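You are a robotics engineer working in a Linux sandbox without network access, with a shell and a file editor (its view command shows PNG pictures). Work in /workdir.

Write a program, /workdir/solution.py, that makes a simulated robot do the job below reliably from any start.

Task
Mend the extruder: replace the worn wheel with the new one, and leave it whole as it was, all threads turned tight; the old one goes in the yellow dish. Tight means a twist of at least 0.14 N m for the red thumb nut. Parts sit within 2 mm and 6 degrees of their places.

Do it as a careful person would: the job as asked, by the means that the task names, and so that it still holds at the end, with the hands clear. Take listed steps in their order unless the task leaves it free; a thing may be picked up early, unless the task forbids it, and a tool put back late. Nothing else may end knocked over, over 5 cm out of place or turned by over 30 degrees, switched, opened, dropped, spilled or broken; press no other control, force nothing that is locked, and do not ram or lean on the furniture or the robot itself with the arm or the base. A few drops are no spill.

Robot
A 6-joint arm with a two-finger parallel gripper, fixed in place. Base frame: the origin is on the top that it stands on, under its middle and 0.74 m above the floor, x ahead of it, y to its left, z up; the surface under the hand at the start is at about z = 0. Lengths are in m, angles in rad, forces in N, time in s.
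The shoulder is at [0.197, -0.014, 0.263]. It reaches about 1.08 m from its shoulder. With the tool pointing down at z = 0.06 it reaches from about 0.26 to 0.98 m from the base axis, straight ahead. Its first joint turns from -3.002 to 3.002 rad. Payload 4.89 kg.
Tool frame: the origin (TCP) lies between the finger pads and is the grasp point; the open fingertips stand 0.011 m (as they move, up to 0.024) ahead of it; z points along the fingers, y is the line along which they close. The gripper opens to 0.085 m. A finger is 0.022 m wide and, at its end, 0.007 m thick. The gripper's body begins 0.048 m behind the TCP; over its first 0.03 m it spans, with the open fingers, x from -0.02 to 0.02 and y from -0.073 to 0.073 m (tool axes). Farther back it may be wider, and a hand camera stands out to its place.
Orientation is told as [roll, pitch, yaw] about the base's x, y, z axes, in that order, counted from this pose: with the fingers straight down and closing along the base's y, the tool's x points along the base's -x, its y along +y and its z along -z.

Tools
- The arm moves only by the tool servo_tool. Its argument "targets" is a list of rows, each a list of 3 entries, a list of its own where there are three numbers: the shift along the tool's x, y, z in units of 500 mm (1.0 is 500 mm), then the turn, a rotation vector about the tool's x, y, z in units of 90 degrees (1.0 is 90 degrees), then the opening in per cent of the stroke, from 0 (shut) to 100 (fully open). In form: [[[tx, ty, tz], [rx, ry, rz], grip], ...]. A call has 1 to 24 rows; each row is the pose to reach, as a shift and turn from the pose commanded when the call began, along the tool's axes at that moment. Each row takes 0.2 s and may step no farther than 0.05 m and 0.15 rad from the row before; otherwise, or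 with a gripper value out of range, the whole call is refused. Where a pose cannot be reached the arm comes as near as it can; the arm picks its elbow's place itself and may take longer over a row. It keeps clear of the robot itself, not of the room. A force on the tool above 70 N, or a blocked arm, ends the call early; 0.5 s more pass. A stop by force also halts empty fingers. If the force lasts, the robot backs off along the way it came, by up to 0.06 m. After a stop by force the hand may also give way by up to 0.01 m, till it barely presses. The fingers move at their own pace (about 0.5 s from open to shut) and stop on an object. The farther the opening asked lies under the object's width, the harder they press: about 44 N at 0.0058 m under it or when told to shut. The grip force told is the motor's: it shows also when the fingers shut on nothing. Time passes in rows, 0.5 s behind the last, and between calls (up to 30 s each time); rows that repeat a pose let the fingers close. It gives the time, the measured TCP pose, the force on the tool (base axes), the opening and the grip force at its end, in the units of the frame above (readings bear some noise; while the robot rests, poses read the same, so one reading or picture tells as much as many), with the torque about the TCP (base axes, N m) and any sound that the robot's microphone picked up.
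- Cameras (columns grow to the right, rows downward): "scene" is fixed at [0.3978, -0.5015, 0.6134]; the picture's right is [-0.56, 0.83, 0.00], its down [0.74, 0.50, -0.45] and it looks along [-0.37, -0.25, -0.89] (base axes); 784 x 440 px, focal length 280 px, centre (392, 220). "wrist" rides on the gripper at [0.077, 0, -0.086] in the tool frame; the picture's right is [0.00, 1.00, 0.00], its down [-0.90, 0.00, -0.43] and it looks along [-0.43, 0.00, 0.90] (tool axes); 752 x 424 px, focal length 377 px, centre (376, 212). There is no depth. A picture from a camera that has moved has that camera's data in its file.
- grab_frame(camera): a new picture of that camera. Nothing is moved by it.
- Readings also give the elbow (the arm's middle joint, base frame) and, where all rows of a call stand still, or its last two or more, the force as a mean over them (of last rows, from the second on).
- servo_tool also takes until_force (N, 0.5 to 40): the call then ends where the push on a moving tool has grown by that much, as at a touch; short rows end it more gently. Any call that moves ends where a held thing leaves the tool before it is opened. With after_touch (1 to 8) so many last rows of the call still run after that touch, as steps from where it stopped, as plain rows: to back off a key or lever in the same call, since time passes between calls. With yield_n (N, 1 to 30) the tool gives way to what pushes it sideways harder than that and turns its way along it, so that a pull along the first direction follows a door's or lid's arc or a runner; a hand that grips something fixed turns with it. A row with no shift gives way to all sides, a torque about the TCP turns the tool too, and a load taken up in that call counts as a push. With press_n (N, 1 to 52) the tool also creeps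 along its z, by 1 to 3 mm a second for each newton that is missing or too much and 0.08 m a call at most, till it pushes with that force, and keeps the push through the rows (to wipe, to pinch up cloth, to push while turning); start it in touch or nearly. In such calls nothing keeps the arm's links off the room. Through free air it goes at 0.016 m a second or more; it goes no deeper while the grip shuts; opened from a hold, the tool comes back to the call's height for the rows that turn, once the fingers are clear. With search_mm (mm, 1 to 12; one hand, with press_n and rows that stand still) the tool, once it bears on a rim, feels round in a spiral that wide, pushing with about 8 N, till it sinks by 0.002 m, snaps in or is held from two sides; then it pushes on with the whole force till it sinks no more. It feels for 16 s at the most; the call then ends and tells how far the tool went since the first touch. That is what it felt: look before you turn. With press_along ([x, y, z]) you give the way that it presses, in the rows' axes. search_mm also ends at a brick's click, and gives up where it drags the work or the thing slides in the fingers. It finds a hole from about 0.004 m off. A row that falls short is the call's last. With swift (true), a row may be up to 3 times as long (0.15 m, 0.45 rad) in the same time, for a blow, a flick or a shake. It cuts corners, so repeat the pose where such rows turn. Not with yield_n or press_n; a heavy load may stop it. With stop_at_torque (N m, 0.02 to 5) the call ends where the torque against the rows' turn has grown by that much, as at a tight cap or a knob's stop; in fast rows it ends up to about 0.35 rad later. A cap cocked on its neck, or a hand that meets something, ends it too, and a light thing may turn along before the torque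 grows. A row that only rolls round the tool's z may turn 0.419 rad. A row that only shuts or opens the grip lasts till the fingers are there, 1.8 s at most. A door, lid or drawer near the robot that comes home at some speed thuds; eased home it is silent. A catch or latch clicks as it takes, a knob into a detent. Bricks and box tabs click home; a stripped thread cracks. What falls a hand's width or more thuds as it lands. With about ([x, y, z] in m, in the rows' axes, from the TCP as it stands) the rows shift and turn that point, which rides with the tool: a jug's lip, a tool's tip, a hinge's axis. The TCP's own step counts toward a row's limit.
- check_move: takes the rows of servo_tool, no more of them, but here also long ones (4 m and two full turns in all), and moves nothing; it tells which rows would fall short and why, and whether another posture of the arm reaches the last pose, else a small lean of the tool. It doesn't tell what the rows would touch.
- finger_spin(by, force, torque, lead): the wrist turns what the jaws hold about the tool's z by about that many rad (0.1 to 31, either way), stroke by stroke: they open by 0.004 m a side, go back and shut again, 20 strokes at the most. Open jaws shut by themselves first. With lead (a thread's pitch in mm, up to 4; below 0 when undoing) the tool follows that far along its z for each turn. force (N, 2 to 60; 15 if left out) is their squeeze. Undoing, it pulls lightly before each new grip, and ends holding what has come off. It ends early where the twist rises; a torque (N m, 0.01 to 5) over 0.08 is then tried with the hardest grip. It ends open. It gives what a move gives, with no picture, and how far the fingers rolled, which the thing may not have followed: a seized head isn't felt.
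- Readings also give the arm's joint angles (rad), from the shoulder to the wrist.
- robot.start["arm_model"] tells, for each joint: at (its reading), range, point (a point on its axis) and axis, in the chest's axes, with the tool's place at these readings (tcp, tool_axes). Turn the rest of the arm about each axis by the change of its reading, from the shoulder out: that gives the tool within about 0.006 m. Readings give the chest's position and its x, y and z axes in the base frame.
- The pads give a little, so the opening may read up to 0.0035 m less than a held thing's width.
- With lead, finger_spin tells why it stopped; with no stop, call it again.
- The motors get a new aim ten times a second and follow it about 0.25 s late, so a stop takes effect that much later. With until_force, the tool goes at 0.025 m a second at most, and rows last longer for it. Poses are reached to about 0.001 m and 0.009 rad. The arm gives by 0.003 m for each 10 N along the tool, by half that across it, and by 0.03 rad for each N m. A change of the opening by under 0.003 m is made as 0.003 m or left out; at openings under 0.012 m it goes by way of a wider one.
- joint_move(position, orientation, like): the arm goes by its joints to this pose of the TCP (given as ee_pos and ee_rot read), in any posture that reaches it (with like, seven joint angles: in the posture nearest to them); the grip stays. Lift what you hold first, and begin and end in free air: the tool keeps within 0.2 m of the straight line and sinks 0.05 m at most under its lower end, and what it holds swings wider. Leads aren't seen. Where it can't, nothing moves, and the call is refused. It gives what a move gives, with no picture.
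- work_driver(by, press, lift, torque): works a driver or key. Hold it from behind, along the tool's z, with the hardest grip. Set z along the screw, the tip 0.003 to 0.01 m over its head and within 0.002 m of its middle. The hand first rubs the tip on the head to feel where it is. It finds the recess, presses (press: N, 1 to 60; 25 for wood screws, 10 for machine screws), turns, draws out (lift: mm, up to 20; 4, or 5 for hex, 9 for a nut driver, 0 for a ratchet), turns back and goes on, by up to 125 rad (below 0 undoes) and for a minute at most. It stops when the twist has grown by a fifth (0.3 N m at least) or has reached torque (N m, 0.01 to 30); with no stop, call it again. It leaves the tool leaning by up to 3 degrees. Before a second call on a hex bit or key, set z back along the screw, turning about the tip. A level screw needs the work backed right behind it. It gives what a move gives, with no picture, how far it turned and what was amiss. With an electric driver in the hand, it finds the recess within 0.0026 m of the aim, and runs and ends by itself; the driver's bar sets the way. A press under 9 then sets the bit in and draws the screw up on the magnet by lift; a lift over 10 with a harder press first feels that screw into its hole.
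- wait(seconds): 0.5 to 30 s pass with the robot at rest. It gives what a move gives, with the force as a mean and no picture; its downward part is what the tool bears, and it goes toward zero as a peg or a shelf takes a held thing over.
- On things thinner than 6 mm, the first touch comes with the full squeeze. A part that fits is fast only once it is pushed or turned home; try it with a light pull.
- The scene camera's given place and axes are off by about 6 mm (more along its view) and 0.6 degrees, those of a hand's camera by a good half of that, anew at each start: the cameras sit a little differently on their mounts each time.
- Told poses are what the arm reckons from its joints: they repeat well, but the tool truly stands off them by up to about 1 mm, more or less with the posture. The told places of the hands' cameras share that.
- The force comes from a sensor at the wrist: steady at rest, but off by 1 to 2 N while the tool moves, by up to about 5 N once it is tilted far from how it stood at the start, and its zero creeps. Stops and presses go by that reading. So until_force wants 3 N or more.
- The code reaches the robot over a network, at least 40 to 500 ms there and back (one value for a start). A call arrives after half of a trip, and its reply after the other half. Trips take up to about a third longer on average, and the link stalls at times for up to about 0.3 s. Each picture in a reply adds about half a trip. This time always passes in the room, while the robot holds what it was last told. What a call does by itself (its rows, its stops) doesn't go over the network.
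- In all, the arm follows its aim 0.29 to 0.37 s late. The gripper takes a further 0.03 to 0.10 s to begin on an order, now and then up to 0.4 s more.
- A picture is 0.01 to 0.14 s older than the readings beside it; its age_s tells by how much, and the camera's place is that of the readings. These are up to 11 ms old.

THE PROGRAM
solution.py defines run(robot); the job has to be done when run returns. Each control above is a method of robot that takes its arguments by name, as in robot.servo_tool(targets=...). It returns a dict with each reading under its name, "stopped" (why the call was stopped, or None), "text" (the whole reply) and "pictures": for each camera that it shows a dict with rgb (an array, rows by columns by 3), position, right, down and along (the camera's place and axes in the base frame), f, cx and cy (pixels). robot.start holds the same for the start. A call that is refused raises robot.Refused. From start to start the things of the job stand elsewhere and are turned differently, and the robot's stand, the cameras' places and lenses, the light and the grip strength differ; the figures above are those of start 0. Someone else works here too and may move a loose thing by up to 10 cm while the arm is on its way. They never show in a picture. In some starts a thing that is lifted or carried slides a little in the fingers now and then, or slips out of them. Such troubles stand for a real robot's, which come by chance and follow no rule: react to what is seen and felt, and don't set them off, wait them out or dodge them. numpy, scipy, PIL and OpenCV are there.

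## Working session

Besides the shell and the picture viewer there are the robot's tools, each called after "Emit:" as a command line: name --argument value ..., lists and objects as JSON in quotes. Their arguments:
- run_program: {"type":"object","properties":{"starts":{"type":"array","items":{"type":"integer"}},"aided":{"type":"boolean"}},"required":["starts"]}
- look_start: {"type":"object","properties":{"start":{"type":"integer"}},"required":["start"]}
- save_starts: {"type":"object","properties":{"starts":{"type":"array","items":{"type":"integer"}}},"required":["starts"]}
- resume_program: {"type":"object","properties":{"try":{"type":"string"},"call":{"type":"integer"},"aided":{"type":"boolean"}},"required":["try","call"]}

Start 0 reads:
t: 0.0
ee_pos: [0.143, -0.5278, 0.367]
ee_rot: [0.0, 0.0, 0.002]
wrist_force: [-0.1, -0.1, -0.1]
torque: [0.02, -0.03, 0.0]
gripper_width: 0.0851
finger_force: 0.0
joint angles: [-1.669, 0.079, 0.0, 1.693, 1.772, 1.571, -1.67]
elbow: [0.0641, -0.034, 0.6871]
chest position: [-0.0001, -0.0, 0.2628]
chest axes: [[1.0, 0.0004, 0.0], [-0.0004, 1.0, 0.0], [0.0, 0.0, 1.0]]
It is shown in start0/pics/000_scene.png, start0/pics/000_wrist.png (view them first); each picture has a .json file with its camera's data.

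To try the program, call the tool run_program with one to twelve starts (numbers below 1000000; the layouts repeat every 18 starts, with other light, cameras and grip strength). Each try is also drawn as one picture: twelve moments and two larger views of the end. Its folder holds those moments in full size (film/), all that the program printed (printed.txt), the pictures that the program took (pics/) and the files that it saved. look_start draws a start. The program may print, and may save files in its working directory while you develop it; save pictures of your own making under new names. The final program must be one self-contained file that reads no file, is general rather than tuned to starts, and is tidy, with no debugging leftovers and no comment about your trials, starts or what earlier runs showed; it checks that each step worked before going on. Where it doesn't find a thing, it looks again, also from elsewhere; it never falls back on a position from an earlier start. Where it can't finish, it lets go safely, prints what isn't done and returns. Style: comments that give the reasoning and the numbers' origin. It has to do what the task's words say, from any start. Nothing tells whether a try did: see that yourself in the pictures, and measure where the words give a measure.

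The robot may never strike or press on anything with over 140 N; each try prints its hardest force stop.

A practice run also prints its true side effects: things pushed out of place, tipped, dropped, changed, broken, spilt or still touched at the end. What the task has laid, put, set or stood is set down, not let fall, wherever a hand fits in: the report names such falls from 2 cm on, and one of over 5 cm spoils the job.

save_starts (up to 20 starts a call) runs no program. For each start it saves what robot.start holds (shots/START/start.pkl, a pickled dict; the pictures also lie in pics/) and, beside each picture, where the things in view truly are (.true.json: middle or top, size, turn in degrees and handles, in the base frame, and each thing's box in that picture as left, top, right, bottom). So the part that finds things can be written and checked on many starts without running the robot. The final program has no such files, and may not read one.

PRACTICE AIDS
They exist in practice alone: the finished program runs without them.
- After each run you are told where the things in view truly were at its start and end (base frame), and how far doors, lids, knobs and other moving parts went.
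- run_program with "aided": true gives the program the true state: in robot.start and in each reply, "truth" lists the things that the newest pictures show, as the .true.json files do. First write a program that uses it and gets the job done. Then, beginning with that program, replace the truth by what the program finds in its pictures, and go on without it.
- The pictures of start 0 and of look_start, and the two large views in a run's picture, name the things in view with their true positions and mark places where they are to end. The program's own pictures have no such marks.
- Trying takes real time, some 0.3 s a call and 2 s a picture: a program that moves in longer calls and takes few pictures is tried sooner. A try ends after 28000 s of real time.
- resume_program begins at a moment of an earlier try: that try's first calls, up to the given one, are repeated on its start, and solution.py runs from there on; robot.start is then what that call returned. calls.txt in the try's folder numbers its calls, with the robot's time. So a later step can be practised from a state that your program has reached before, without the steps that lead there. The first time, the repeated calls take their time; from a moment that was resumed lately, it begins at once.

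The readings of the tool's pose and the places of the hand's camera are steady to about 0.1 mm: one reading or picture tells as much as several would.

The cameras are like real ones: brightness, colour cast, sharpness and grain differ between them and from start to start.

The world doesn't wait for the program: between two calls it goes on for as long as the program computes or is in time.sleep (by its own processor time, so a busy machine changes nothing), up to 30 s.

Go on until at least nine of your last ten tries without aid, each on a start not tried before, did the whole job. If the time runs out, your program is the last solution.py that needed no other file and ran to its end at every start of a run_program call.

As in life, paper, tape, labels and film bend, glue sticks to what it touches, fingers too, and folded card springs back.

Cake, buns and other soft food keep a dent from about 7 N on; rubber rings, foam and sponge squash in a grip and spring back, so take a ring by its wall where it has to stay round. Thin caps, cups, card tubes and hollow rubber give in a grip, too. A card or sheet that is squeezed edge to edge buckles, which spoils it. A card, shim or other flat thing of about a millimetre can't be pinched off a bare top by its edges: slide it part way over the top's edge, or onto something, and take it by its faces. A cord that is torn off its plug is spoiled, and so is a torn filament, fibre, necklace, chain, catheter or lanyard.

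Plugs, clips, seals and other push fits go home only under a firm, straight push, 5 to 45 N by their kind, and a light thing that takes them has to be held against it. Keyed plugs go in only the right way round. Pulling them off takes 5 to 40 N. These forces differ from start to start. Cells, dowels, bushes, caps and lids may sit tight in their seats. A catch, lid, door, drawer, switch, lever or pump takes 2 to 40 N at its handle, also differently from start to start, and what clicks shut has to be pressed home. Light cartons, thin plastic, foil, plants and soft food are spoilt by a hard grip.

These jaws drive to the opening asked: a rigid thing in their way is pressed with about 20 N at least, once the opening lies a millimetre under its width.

```bash
cd /workdir; ls -laR . | head -50; cat start0/pics/*.json; nproc; free -g; python3 -c "import cv2, scipy, numpy; print(cv2.__version__, scipy.__version__, numpy.__version__)"; python3 --version; pip list 2>/dev/null
```

```text
.:
total 16
drwxr-xr-x  4 agent agent 4096 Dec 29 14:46 .
drwxr-xr-x 22 root  root  4096 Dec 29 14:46 ..
drwxr-xr-x  2 agent agent 4096 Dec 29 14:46 pics
drwxr-xr-x  3 agent agent 4096 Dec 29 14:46 start0

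./pics:
total 8
drwxr-xr-x 2 agent agent 4096 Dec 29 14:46 .
drwxr-xr-x 4 agent agent 4096 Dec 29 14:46 ..

./start0:
total 12
drwxr-xr-x 3 agent agent 4096 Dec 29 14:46 .
drwxr-xr-x 4 agent agent 4096 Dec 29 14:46 ..
drwxr-xr-x 2 agent agent 4096 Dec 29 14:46 pics

./start0/pics:
total 1024
drwxr-xr-x 2 agent agent   4096 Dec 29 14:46 .
drwxr-xr-x 3 agent agent   4096 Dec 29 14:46 ..
-rw-r--r-- 1 agent agent    199 Jan  1  1970 000_scene.json
-rw-r--r-- 1 agent agent 591486 Jan  1  1970 000_scene.png
-rw-r--r-- 1 agent agent    197 Jan  1  1970 000_wrist.json
-rw-r--r-- 1 agent agent 435938 Jan  1  1970 000_wrist.png
{"position": [0.3978, -0.5015, 0.6134], "right": [-0.5601, 0.8284, 0.0], "down": [0.7401, 0.5004, -0.4494], "along": [-0.3723, -0.2517, -0.8934], "f": 279.5, "cx": 392.0, "cy": 220.0, "age_s": 0.043}{"position": [0.0663, -0.5277, 0.4524], "right": [-0.0023, 1.0, -0.0004], "down": [0.9027, 0.0023, 0.4301], "along": [0.4301, 0.0006, -0.9027], "f": 377.2, "cx": 376.0, "cy": 212.0, "age_s": 0.043}2
               total        used        free      shared  buff/cache   available
Mem:               3           0           3           0           0           3
Swap:              0           0           0
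4.12.0 1.16.1 2.3.5
Python 3.13.15
```

View /workdir/start0/pics/000_scene.png

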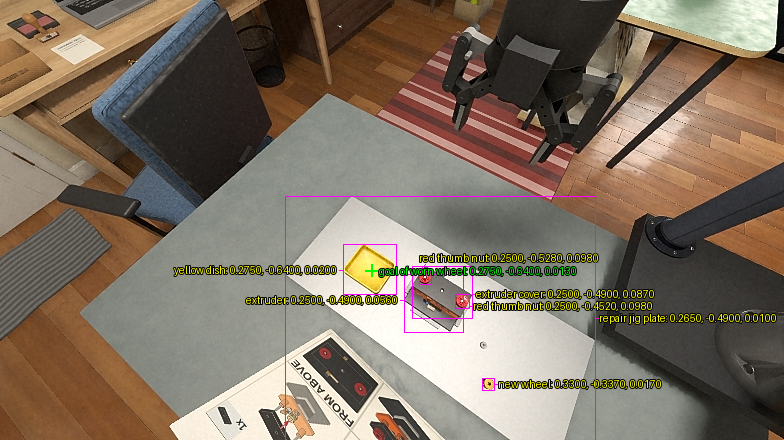

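View /workdir/start0/pics/000_wrist.png

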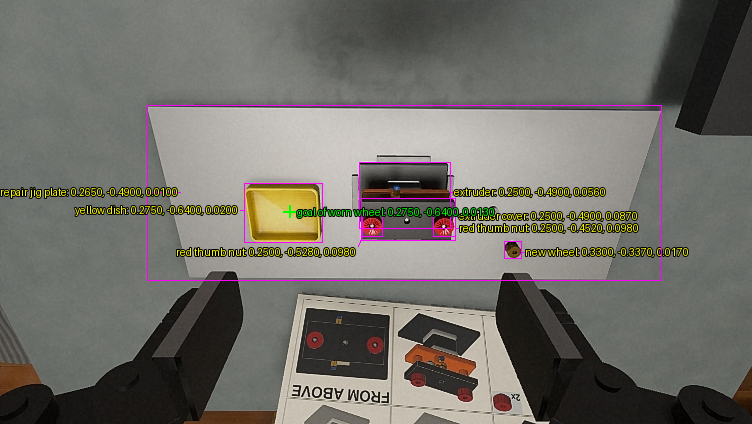

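Emit:
save_starts --starts '[0,1,2,3,4,5,6,7,8,9,10,11,12,13,14,15,16,17]'

```text
shots/0: start.pkl, pics/000_scene.true.json, pics/000_wrist.true.json
shots/1: start.pkl, pics/000_scene.true.json, pics/000_wrist.true.json
shots/2: start.pkl, pics/000_scene.true.json, pics/000_wrist.true.json
shots/3: start.pkl, pics/000_scene.true.json, pics/000_wrist.true.json
shots/4: start.pkl, pics/000_scene.true.json, pics/000_wrist.true.json
shots/5: start.pkl, pics/000_scene.true.json, pics/000_wrist.true.json
shots/6: start.pkl, pics/000_scene.true.json, pics/000_wrist.true.json
shots/7: start.pkl, pics/000_scene.true.json, pics/000_wrist.true.json
shots/8: start.pkl, pics/000_scene.true.json, pics/000_wrist.true.json
shots/9: start.pkl, pics/000_scene.true.json, pics/000_wrist.true.json
shots/10: start.pkl, pics/000_scene.true.json, pics/000_wrist.true.json
shots/11: start.pkl, pics/000_scene.true.json, pics/000_wrist.true.json
start 12: the simulator could not run this start; take another
shots/13: start.pkl, pics/000_scene.true.json, pics/000_wrist.true.json
shots/14: start.pkl, pics/000_scene.true.json, pics/000_wrist.true.json
shots/15: start.pkl, pics/000_scene.true.json, pics/000_wrist.true.json
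shots/16: start.pkl, pics/000_scene.true.json, pics/000_wrist.true.json
shots/17: start.pkl, pics/000_scene.true.json, pics/000_wrist.true.json
```

```bash
cd /workdir; ls -R shots/0; cat shots/0/pics/000_scene.true.json; echo; cat shots/0/pics/000_wrist.true.json; python3 -c "
import pickle
s=pickle.load(open('shots/0/start.pkl','rb'))
for k,v in s.items():
    if k=='pictures':
        for c,p in v.items(): print(c,{a:(b if a!='rgb' else b.shape) for a,b in p.items()})
    else: print(k,repr(v))
"
```

```text
shots/0:
pics
start.pkl

shots/0/pics:
000_scene.json
000_scene.png
000_scene.true.json
000_wrist.json
000_wrist.png
000_wrist.true.json
{"time_s": 0.0, "things": [{"name": "new wheel", "centre": [0.33, -0.337, 0.017], "size": [0.018, 0.018, 0.016], "yaw": -132.0, "tilt": 0, "foot_top_z": [0.009, 0.025], "box": [482, 378, 494, 390]}, {"name": "extruder cover", "centre": [0.25, -0.49, 0.087], "size": [0.1, 0.046, 0.009], "yaw": -90.0, "tilt": 0, "foot_top_z": [0.083, 0.092], "box": [412, 266, 472, 318]}, {"name": "red thumb nut", "centre": [0.25, -0.452, 0.098], "size": [0.022, 0.022, 0.013], "yaw": -90.0, "tilt": 0, "foot_top_z": [0.092, 0.105], "box": [455, 294, 469, 308]}, {"name": "red thumb nut", "centre": [0.25, -0.528, 0.098], "size": [0.022, 0.022, 0.013], "yaw": -90.0, "tilt": 0, "foot_top_z": [0.092, 0.105], "box": [419, 271, 431, 284]}, {"name": "feed scrap", "top": [0.275, -0.64, 0.013], "size": [0.084, 0.069], "yaw": -90.0}, {"name": "extruder", "centre": [0.25, -0.49, 0.056], "size": [0.11, 0.08, 0.094], "yaw": -90.0, "tilt": 0, "foot_top_z": [0.009, 0.103], "box": [404, 274, 463, 332]}, {"name": "repair jig plate", "centre": [0.265, -0.49, 0.01], "size": [0.6, 0.24, 0.02], "yaw": -90.0, "tilt": 0, "foot_top_z": [0.0, 0.02], "box": [285, 196, 595, 440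]}, {"name": "yellow dish", "centre": [0.275, -0.64, 0.02], "size": [0.09, 0.075, 0.022], "yaw": -90.0, "tilt": 0, "foot_top_z": [0.009, 0.031], "box": [343, 244, 396, 294]}]}
{"time_s": 0.0, "things": [{"name": "new wheel", "centre": [0.33, -0.337, 0.017], "size": [0.018, 0.018, 0.016], "yaw": -132.0, "tilt": 0, "foot_top_z": [0.009, 0.025], "box": [504, 241, 521, 258]}, {"name": "extruder cover", "centre": [0.25, -0.49, 0.087], "size": [0.1, 0.046, 0.009], "yaw": -90.0, "tilt": 0, "foot_top_z": [0.083, 0.092], "box": [361, 198, 455, 240]}, {"name": "red thumb nut", "centre": [0.25, -0.452, 0.098], "size": [0.022, 0.022, 0.013], "yaw": -90.0, "tilt": 0, "foot_top_z": [0.092, 0.105], "box": [433, 214, 455, 236]}, {"name": "red thumb nut", "centre": [0.25, -0.528, 0.098], "size": [0.022, 0.022, 0.013], "yaw": -90.0, "tilt": 0, "foot_top_z": [0.092, 0.105], "box": [362, 214, 382, 236]}, {"name": "feed scrap", "top": [0.275, -0.64, 0.013], "size": [0.084, 0.069], "yaw": -90.0}, {"name": "extruder", "centre": [0.25, -0.49, 0.056], "size": [0.11, 0.08, 0.094], "yaw": -90.0, "tilt": 0, "foot_top_z": [0.009, 0.103], "box": [359, 162, 450, 228]}, {"name": "repair jig plate", "centre": [0.265, -0.49, 0.01], "size": [0.6, 0.24, 0.02], "yaw": -90.0, "tilt": 0, "foot_top_z": [0.0, 0.02], "box": [147, 105, 661, 280]}, {"name": "yellow dish", "centre": [0.275, -0.64, 0.02], "size": [0.09, 0.075, 0.022], "yaw": -90.0, "tilt": 0, "foot_top_z": [0.009, 0.031], "box": [244, 183, 322, 242]}]}stopped None
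text 't: 0.0\nee_pos: [0.143, -0.5278, 0.367]\nee_rot: [0.0, 0.0, 0.002]\nwrist_force: [-0.1, -0.1, -0.1]\ntorque: [0.02, -0.03, 0.0]\ngripper_width: 0.0851\nfinger_force: 0.0\njoint angles: [-1.669, 0.079, 0.0, 1.693, 1.772, 1.571, -1.67]\nelbow: [0.0641, -0.034, 0.6871]\nchest position: [-0.0001, -0.0, 0.2628]\nchest axes: [[1.0, 0.0004, 0.0], [-0.0004, 1.0, 0.0], [0.0, 0.0, 1.0]]'
t 0.0
ee_pos [0.143, -0.5278, 0.367]
ee_rot [0.0, 0.0, 0.002]
wrist_force [-0.1, -0.1, -0.1]
torque [0.02, -0.03, 0.0]
gripper_width 0.0851
finger_force 0.0
joint angles [-1.669, 0.079, 0.0, 1.693, 1.772, 1.571, -1.67]
elbow [0.0641, -0.034, 0.6871]
chest position [-0.0001, -0.0, 0.2628]
chest axes [[1.0, 0.0004, 0.0], [-0.0004, 1.0, 0.0], [0.0, 0.0, 1.0]]
scene {'position': array([ 0.3978, -0.5015,  0.6134]), 'right': array([-0.5601,  0.8284,  0.    ]), 'down': array([ 0.7401,  0.5004, -0.4494]), 'along': array([-0.3723, -0.2517, -0.8934]), 'f': 279.5, 'cx': 392.0, 'cy': 220.0, 'age_s': 0.043, 'rgb': (440, 784, 3)}
wrist {'position': array([ 0.0663, -0.5277,  0.4524]), 'right': array([-2.3e-03,  1.0e+00, -4.0e-04]), 'down': array([0.9027, 0.0023, 0.4301]), 'along': array([ 4.301e-01,  6.000e-04, -9.027e-01]), 'f': 377.2, 'cx': 376.0, 'cy': 212.0, 'age_s': 0.043, 'rgb': (424, 752, 3)}
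arm_model {'at': [-1.66836, 0.07784, 0.0, 1.69245, 1.77064, 1.57097, -1.66976], 'range': [[-2.96706, 2.96706], [-1.65806, 1.95477], [0.0, 0.0], [0.03491, 2.86234], [-1.15192, 4.76475], [-2.96706, 2.96706], [-3.05433, 3.05433]], 'point': [[0.06, 0.0, 0.0], [0.1973, -0.0135, 0.0], [0.1973, -0.0135, 0.0], [0.0637, -0.0336, 0.4237], [0.0263, -0.416, 0.3461], [0.1527, -0.4284, 0.3461], [0.1429, -0.5279, 0.2461]], 'axis': [[0.0, 0.0, 1.0], [0.9952, -0.0975, 0.0], [0.0, 0.0, 0.0], [0.9952, -0.0975, 0.0], [-0.9952, 0.0975, 0.0], [0.0975, 0.9952, -0.0004], [-0.0001, -0.0003, -1.0]], 'slides': [False, False, False, False, False, False, False], 'tcp': [0.1429, -0.528, 0.1041], 'tool_axes': [[-1.0, -0.0013, 0.0001], [-0.0013, 1.0, -0.0003], [-0.0001, -0.0003, -1.0]]}
```

```bash
cd /workdir; python3 -c "
import pickle,json,os
import numpy as np
from PIL import Image, ImageDraw
ims=[];ims2=[]
for i in range(18):
    if not os.path.exists(f'shots/{i}'): continue
    s=pickle.load(open(f'shots/{i}/start.pkl','rb'))
    print(i,s['ee_pos'],s['ee_rot'],s['pictures']['scene']['position'],s['pictures']['wrist']['f'])
    t=json.load(open(f'shots/{i}/pics/000_scene.true.json'))
    for cam,L in (('wrist',ims),('scene',ims2)):
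        im=Image.fromarray(s['pictures'][cam]['rgb']).resize((640,360)); ImageDraw.Draw(im).text((5,5),str(i),fill=(255,0,255)); L.append(im)
for L,n in ((ims,'w'),(ims2,'s')):
  for k in range(2):
    W=Image.new('RGB',(1920,1080))
    for j,im in enumerate(L[k*9:k*9+9]): W.paste(im,((j%3)*640,(j//3)*360))
    W.save(f'pics/all_{n}{k}.png')
"
```

```text
0 [0.143, -0.5278, 0.367] [0.0, 0.0, 0.002] [ 0.3978 -0.5015  0.6134] 377.2
1 [0.5888, -0.2532, 0.3575] [0.0, 0.0, 0.0] [0.3996 0.4959 0.6144] 377.2
2 [0.3489, 0.5088, 0.3458] [0.002, 0.0, 0.0] [0.0552 0.4998 0.616 ] 377.2
3 [0.4946, -0.1424, 0.3312] [0.0, 0.0, 0.0] [0.2197 0.496  0.6143] 377.2
4 [0.5467, -0.2812, 0.2938] [0.0, 0.0, 0.0] [ 0.223  -0.5008  0.6137] 377.2
5 [0.6153, 0.0504, 0.3534] [0.0, 0.0, 0.0] [ 0.4029 -0.4979  0.6139] 377.2
6 [0.346, -0.2968, 0.3641] [0.0, 0.0, 0.002] [ 0.0538 -0.6483  0.6146] 377.2
7 [0.4273, -0.4823, 0.2749] [0.0, 0.0, 0.002] [ 0.0505 -0.6484  0.773 ] 377.2
8 [0.4963, -0.1562, 0.2674] [-0.002, 0.0, 0.003] [0.0541 0.4986 0.6146] 377.2
9 [0.4987, -0.0475, 0.2836] [-0.002, 0.0, 0.002] [0.0523 0.4974 0.7739] 377.2
10 [0.6037, 0.2769, 0.3528] [0.0, 0.0, 0.002] [0.2225 0.4966 0.6145] 377.2
11 [0.3708, 0.3307, 0.3054] [0.0, 0.0, -0.002] [0.3992 0.498  0.6132] 377.2
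13 [0.4549, -0.0543, 0.2711] [0.0, 0.002, 0.0] [0.2208 0.6451 0.6155] 377.2
14 [0.2914, 0.3539, 0.3273] [0.001, -0.003, 0.0] [0.3986 0.4994 0.6129] 377.2
15 [0.4856, 0.3425, 0.32] [0.0, 0.0, 0.002] [0.053  0.6482 0.6139] 377.2
16 [0.5134, 0.3026, 0.3526] [0.002, -0.002, 0.0] [0.0511 0.4955 0.6151] 377.2
17 [0.3797, 0.5219, 0.2709] [0.0, 0.0, 0.0] [0.0523 0.4956 0.6154] 377.2
```

View /workdir/pics/all_w0.png

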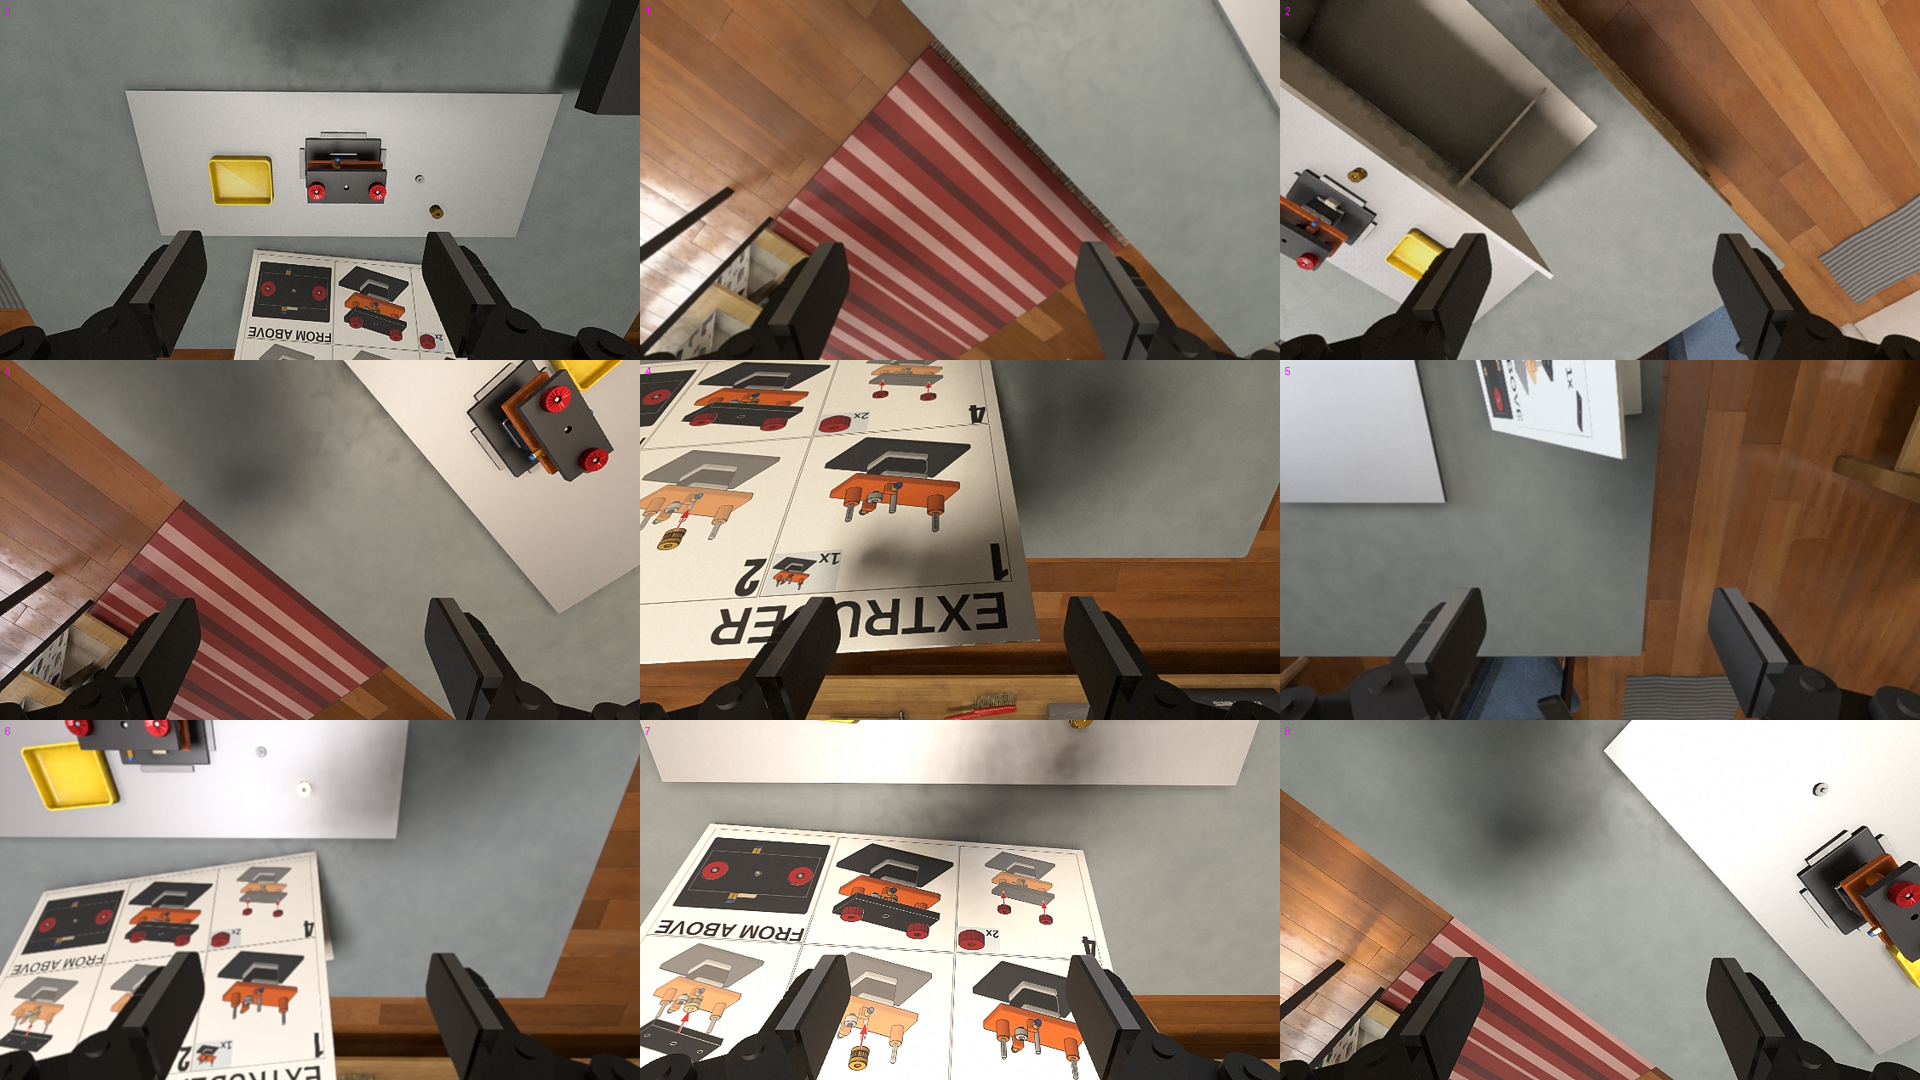

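View /workdir/pics/all_w1.png

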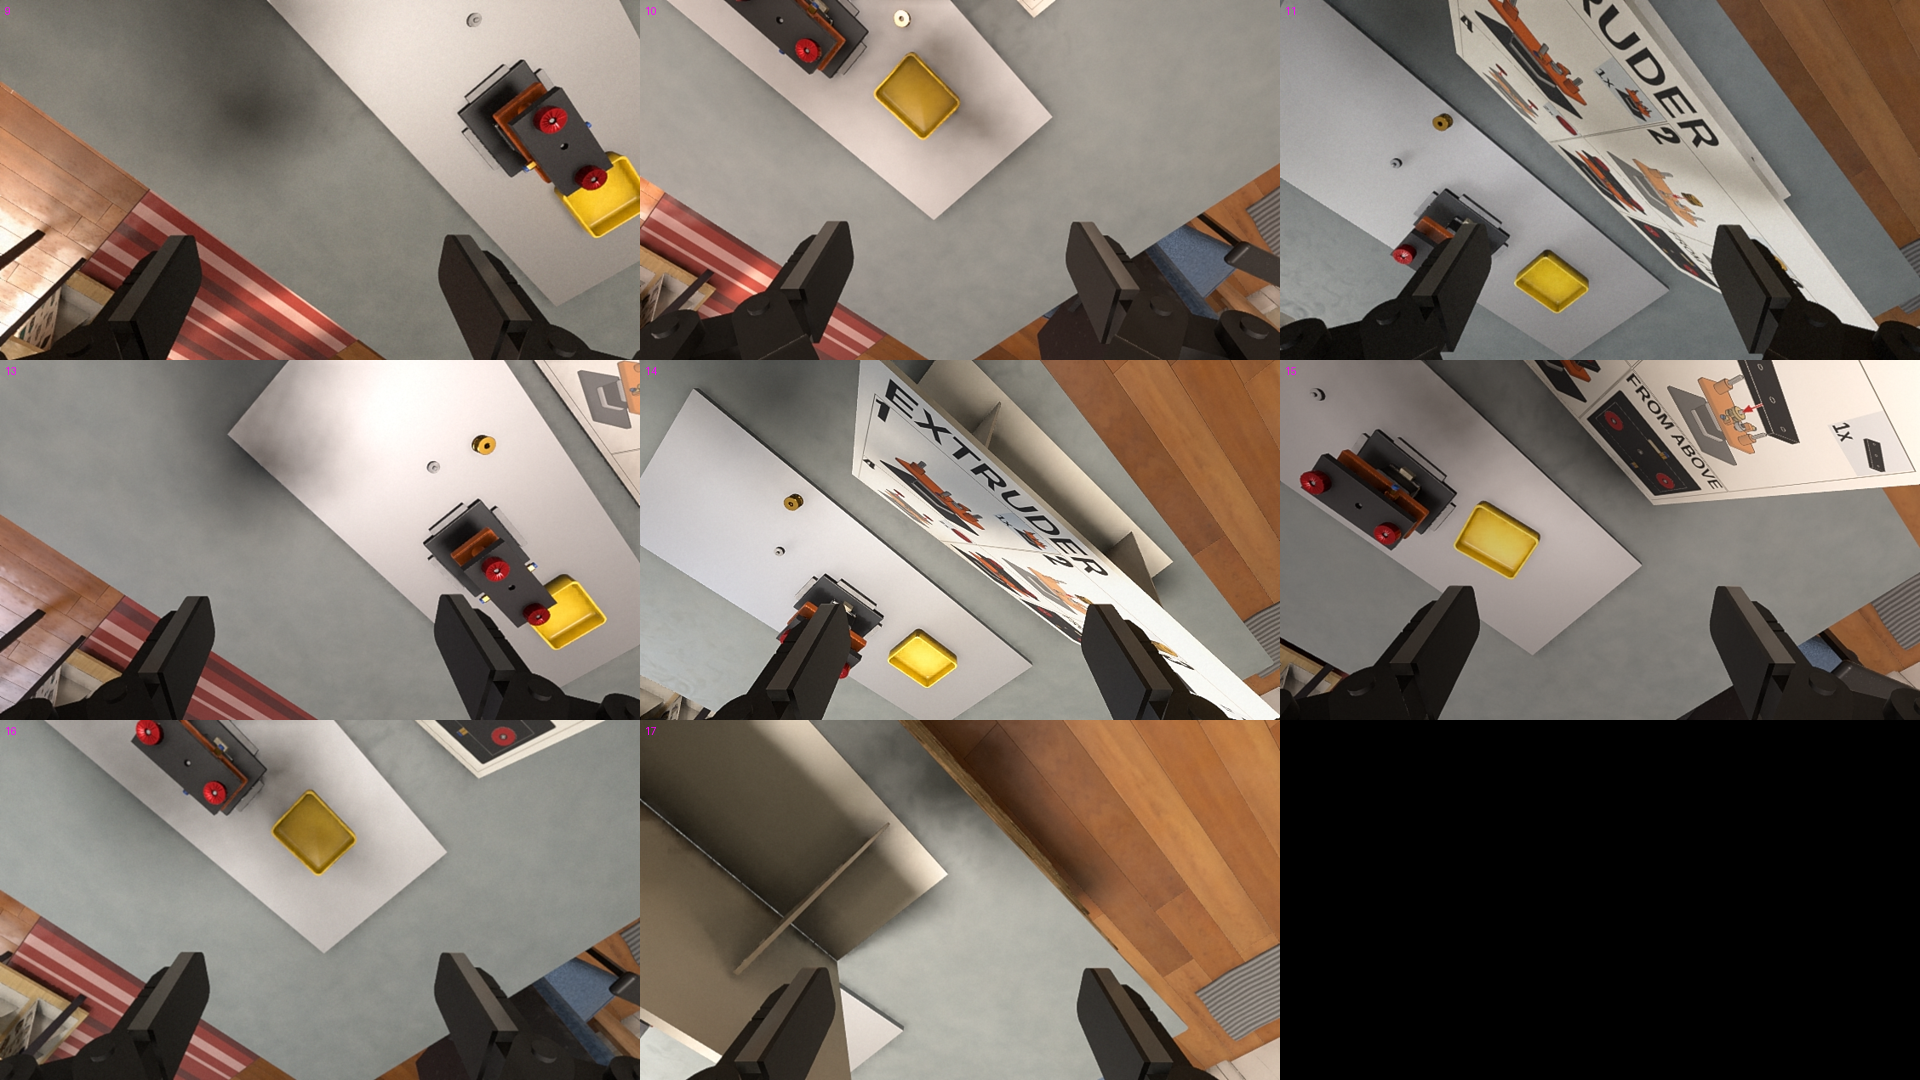

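```bash
cd /workdir; python3 -c "
import json,os
for i in range(18):
    if not os.path.exists(f'shots/{i}'): continue
    T={}
    for c in ('scene','wrist'):
        for t in json.load(open(f'shots/{i}/pics/000_{c}.true.json'))['things']:
            T[(t['name'],tuple(t.get('centre',t.get('top'))))]=t
    print('---',i)
    for k,t in sorted(T.items()): print('  ',t['name'],k[1],t['size'],t['yaw'])
"
```

```text
--- 0
   extruder (0.25, -0.49, 0.056) [0.11, 0.08, 0.094] -90.0
   extruder cover (0.25, -0.49, 0.087) [0.1, 0.046, 0.009] -90.0
   feed scrap (0.275, -0.64, 0.013) [0.084, 0.069] -90.0
   new wheel (0.33, -0.337, 0.017) [0.018, 0.018, 0.016] -132.0
   red thumb nut (0.25, -0.528, 0.098) [0.022, 0.022, 0.013] -90.0
   red thumb nut (0.25, -0.452, 0.098) [0.022, 0.022, 0.013] -90.0
   repair jig plate (0.265, -0.49, 0.01) [0.6, 0.24, 0.02] -90.0
   yellow dish (0.275, -0.64, 0.02) [0.09, 0.075, 0.022] -90.0
--- 1
   extruder cover (0.453, 0.17, 0.087) [0.1, 0.046, 0.009] 45.0
   feed scrap (0.541, 0.294, 0.013) [0.084, 0.069] 45.0
   new wheel (0.322, 0.127, 0.017) [0.018, 0.018, 0.016] 165.0
   red thumb nut (0.426, 0.143, 0.098) [0.022, 0.022, 0.013] 45.0
   red thumb nut (0.479, 0.197, 0.098) [0.022, 0.022, 0.013] 45.0
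--- 2
   extruder cover (0.523, 0.099, 0.087) [0.1, 0.046, 0.009] 45.0
   extruder leaflet (0.317, 0.287, 0.133) [0.42, 0.193, 0.265] 45.0
   feed scrap (0.612, 0.223, 0.013) [0.084, 0.069] 45.0
   new wheel (0.464, 0.163, 0.017) [0.018, 0.018, 0.016] -125.0
   red thumb nut (0.496, 0.072, 0.098) [0.022, 0.022, 0.013] 45.0
   red thumb nut (0.55, 0.126, 0.098) [0.022, 0.022, 0.013] 45.0
   worn wheel (0.523, 0.099, 0.073) [0.018, 0.018, 0.016] 45.0
--- 3
   extruder (0.453, 0.099, 0.056) [0.11, 0.08, 0.094] 45.0
   extruder cover (0.453, 0.099, 0.087) [0.1, 0.046, 0.009] 45.0
   feed scrap (0.365, 0.151, 0.013) [0.084, 0.069] -44.0
   new wheel (0.502, 0.188, 0.017) [0.018, 0.018, 0.016] 73.0
   red thumb nut (0.426, 0.072, 0.098) [0.022, 0.022, 0.013] 45.0
   red thumb nut (0.479, 0.126, 0.098) [0.022, 0.022, 0.013] 45.0
   repair jig plate (0.442, 0.11, 0.01) [0.6, 0.24, 0.02] 45.0
--- 4
   extruder (0.25, -0.49, 0.056) [0.11, 0.08, 0.094] -90.0
   extruder cover (0.25, -0.49, 0.087) [0.1, 0.046, 0.009] -90.0
   extruder leaflet (0.537, -0.455, 0.133) [0.42, 0.193, 0.265] -86.0
   feed scrap (0.275, -0.64, 0.013) [0.084, 0.069] -90.0
   new wheel (0.301, -0.333, 0.017) [0.018, 0.018, 0.016] 151.0
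   red thumb nut (0.25, -0.528, 0.098) [0.022, 0.022, 0.013] -90.0
   red thumb nut (0.25, -0.452, 0.098) [0.022, 0.022, 0.013] -90.0
--- 5
   extruder cover (0.39, -0.3, 0.087) [0.1, 0.046, 0.009] 0.0
   extruder leaflet (0.372, -0.012, 0.133) [0.42, 0.193, 0.265] 6.0
   feed scrap (0.338, -0.197, 0.013) [0.084, 0.069] 161.0
   new wheel (0.261, -0.21, 0.017) [0.018, 0.018, 0.016] -12.0
   red thumb nut (0.352, -0.3, 0.098) [0.022, 0.022, 0.013] 0.0
   red thumb nut (0.428, -0.3, 0.098) [0.022, 0.022, 0.013] 0.0
--- 6
   extruder (0.25, -0.49, 0.056) [0.11, 0.08, 0.094] -90.0
   extruder cover (0.25, -0.49, 0.087) [0.1, 0.046, 0.009] -90.0
   extruder leaflet (0.533, -0.495, 0.133) [0.42, 0.193, 0.265] -81.0
   feed scrap (0.304, -0.607, 0.013) [0.084, 0.069] 96.0
   new wheel (0.318, -0.317, 0.017) [0.018, 0.018, 0.016] 94.0
   red thumb nut (0.25, -0.528, 0.098) [0.022, 0.022, 0.013] -90.0
   red thumb nut (0.25, -0.452, 0.098) [0.022, 0.022, 0.013] -90.0
   repair jig plate (0.265, -0.49, 0.01) [0.6, 0.24, 0.02] -90.0
--- 7
   extruder (0.25, -0.49, 0.056) [0.11, 0.08, 0.094] -90.0
   extruder cover (0.25, -0.49, 0.087) [0.1, 0.046, 0.009] -90.0
   extruder leaflet (0.539, -0.554, 0.133) [0.42, 0.193, 0.265] -94.0
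   feed scrap (0.283, -0.609, 0.013) [0.084, 0.069] -5.0
   new wheel (0.324, -0.367, 0.017) [0.018, 0.018, 0.016] 92.0
   red thumb nut (0.25, -0.528, 0.098) [0.022, 0.022, 0.013] -90.0
   red thumb nut (0.25, -0.452, 0.098) [0.022, 0.022, 0.013] -90.0
   repair jig plate (0.265, -0.49, 0.01) [0.6, 0.24, 0.02] -90.0
   yellow dish (0.283, -0.609, 0.02) [0.09, 0.075, 0.022] -5.0
--- 8
   extruder (0.559, 0.134, 0.056) [0.11, 0.08, 0.094] 45.0
   extruder cover (0.559, 0.134, 0.087) [0.1, 0.046, 0.009] 45.0
   feed scrap (0.647, 0.258, 0.013) [0.084, 0.069] 45.0
   new wheel (0.545, 0.233, 0.017) [0.018, 0.018, 0.016] -13.0
   red thumb nut (0.532, 0.108, 0.098) [0.022, 0.022, 0.013] 45.0
   red thumb nut (0.585, 0.161, 0.098) [0.022, 0.022, 0.013] 45.0
   repair jig plate (0.548, 0.145, 0.01) [0.6, 0.24, 0.02] 45.0
--- 9
   extruder (0.523, 0.17, 0.056) [0.11, 0.08, 0.094] 45.0
   extruder cover (0.523, 0.17, 0.087) [0.1, 0.046, 0.009] 45.0
   feed scrap (0.612, 0.294, 0.013) [0.084, 0.069] 45.0
   new wheel (0.385, 0.045, 0.017) [0.018, 0.018, 0.016] 18.0
   red thumb nut (0.496, 0.143, 0.098) [0.022, 0.022, 0.013] 45.0
   red thumb nut (0.55, 0.197, 0.098) [0.022, 0.022, 0.013] 45.0
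   repair jig plate (0.513, 0.18, 0.01) [0.6, 0.24, 0.02] 45.0
   yellow dish (0.612, 0.294, 0.02) [0.09, 0.075, 0.022] 45.0
--- 10
   extruder (0.523, 0.099, 0.056) [0.11, 0.08, 0.094] 45.0
   extruder cover (0.523, 0.099, 0.087) [0.1, 0.046, 0.009] 45.0
   extruder leaflet (0.308, 0.27, 0.133) [0.42, 0.193, 0.265] 50.0
   feed scrap (0.612, 0.223, 0.013) [0.084, 0.069] 45.0
   new wheel (0.52, 0.209, 0.017) [0.018, 0.018, 0.016] -135.0
   red thumb nut (0.496, 0.072, 0.098) [0.022, 0.022, 0.013] 45.0
   red thumb nut (0.55, 0.126, 0.098) [0.022, 0.022, 0.013] 45.0
   repair jig plate (0.513, 0.11, 0.01) [0.6, 0.24, 0.02] 45.0
   yellow dish (0.612, 0.223, 0.02) [0.09, 0.075, 0.022] 45.0
--- 11
   extruder (0.559, 0.134, 0.056) [0.11, 0.08, 0.094] 45.0
   extruder cover (0.559, 0.134, 0.087) [0.1, 0.046, 0.009] 45.0
   extruder leaflet (0.414, 0.38, 0.133) [0.42, 0.193, 0.265] 42.0
   feed scrap (0.647, 0.258, 0.013) [0.084, 0.069] 45.0
   new wheel (0.4, 0.141, 0.017) [0.018, 0.018, 0.016] 160.0
   red thumb nut (0.532, 0.108, 0.098) [0.022, 0.022, 0.013] 45.0
   red thumb nut (0.585, 0.161, 0.098) [0.022, 0.022, 0.013] 45.0
   repair jig plate (0.548, 0.145, 0.01) [0.6, 0.24, 0.02] 45.0
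   yellow dish (0.647, 0.258, 0.02) [0.09, 0.075, 0.022] 45.0
--- 13
   extruder (0.559, 0.134, 0.056) [0.11, 0.08, 0.094] 45.0
   extruder cover (0.559, 0.134, 0.087) [0.1, 0.046, 0.009] 45.0
   feed scrap (0.647, 0.258, 0.013) [0.084, 0.069] 45.0
   new wheel (0.432, 0.114, 0.017) [0.018, 0.018, 0.016] -84.0
   red thumb nut (0.532, 0.108, 0.098) [0.022, 0.022, 0.013] 45.0
   red thumb nut (0.585, 0.161, 0.098) [0.022, 0.022, 0.013] 45.0
   repair jig plate (0.548, 0.145, 0.01) [0.6, 0.24, 0.02] 45.0
   yellow dish (0.647, 0.258, 0.02) [0.09, 0.075, 0.022] 45.0
--- 14
   extruder (0.523, 0.17, 0.056) [0.11, 0.08, 0.094] 45.0
   extruder cover (0.523, 0.17, 0.087) [0.1, 0.046, 0.009] 45.0
   extruder leaflet (0.377, 0.438, 0.133) [0.42, 0.193, 0.265] 49.0
   feed scrap (0.612, 0.294, 0.013) [0.084, 0.069] 45.0
   new wheel (0.347, 0.141, 0.017) [0.018, 0.018, 0.016] -1.0
   red thumb nut (0.496, 0.143, 0.098) [0.022, 0.022, 0.013] 45.0
   red thumb nut (0.55, 0.197, 0.098) [0.022, 0.022, 0.013] 45.0
   repair jig plate (0.513, 0.18, 0.01) [0.6, 0.24, 0.02] 45.0
--- 15
   extruder (0.523, 0.099, 0.056) [0.11, 0.08, 0.094] 45.0
   extruder cover (0.523, 0.099, 0.087) [0.1, 0.046, 0.009] 45.0
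   extruder leaflet (0.331, 0.343, 0.133) [0.42, 0.193, 0.265] 43.0
   feed scrap (0.596, 0.212, 0.013) [0.084, 0.069] -125.0
   new wheel (0.339, 0.016, 0.017) [0.018, 0.018, 0.016] -21.0
   red thumb nut (0.496, 0.072, 0.098) [0.022, 0.022, 0.013] 45.0
   red thumb nut (0.55, 0.126, 0.098) [0.022, 0.022, 0.013] 45.0
   repair jig plate (0.513, 0.11, 0.01) [0.6, 0.24, 0.02] 45.0
   yellow dish (0.596, 0.212, 0.02) [0.09, 0.075, 0.022] -125.0
--- 16
   extruder (0.453, 0.17, 0.056) [0.11, 0.08, 0.094] 45.0
   extruder cover (0.453, 0.17, 0.087) [0.1, 0.046, 0.009] 45.0
   extruder leaflet (0.272, 0.387, 0.133) [0.42, 0.193, 0.265] 54.0
   feed scrap (0.541, 0.293, 0.013) [0.084, 0.069] 45.0
   new wheel (0.329, 0.168, 0.017) [0.018, 0.018, 0.016] 47.0
   red thumb nut (0.426, 0.143, 0.098) [0.022, 0.022, 0.013] 45.0
   red thumb nut (0.479, 0.197, 0.098) [0.022, 0.022, 0.013] 45.0
   repair jig plate (0.442, 0.18, 0.01) [0.6, 0.24, 0.02] 45.0
   yellow dish (0.541, 0.293, 0.02) [0.09, 0.075, 0.022] 45.0
--- 17
   extruder cover (0.559, 0.134, 0.087) [0.1, 0.046, 0.009] 45.0
   extruder leaflet (0.335, 0.301, 0.133) [0.42, 0.193, 0.265] 40.0
   feed scrap (0.647, 0.258, 0.013) [0.084, 0.069] 45.0
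   new wheel (0.421, 0.17, 0.017) [0.018, 0.018, 0.016] 143.0
   red thumb nut (0.532, 0.108, 0.098) [0.022, 0.022, 0.013] 45.0
   red thumb nut (0.585, 0.161, 0.098) [0.022, 0.022, 0.013] 45.0
```

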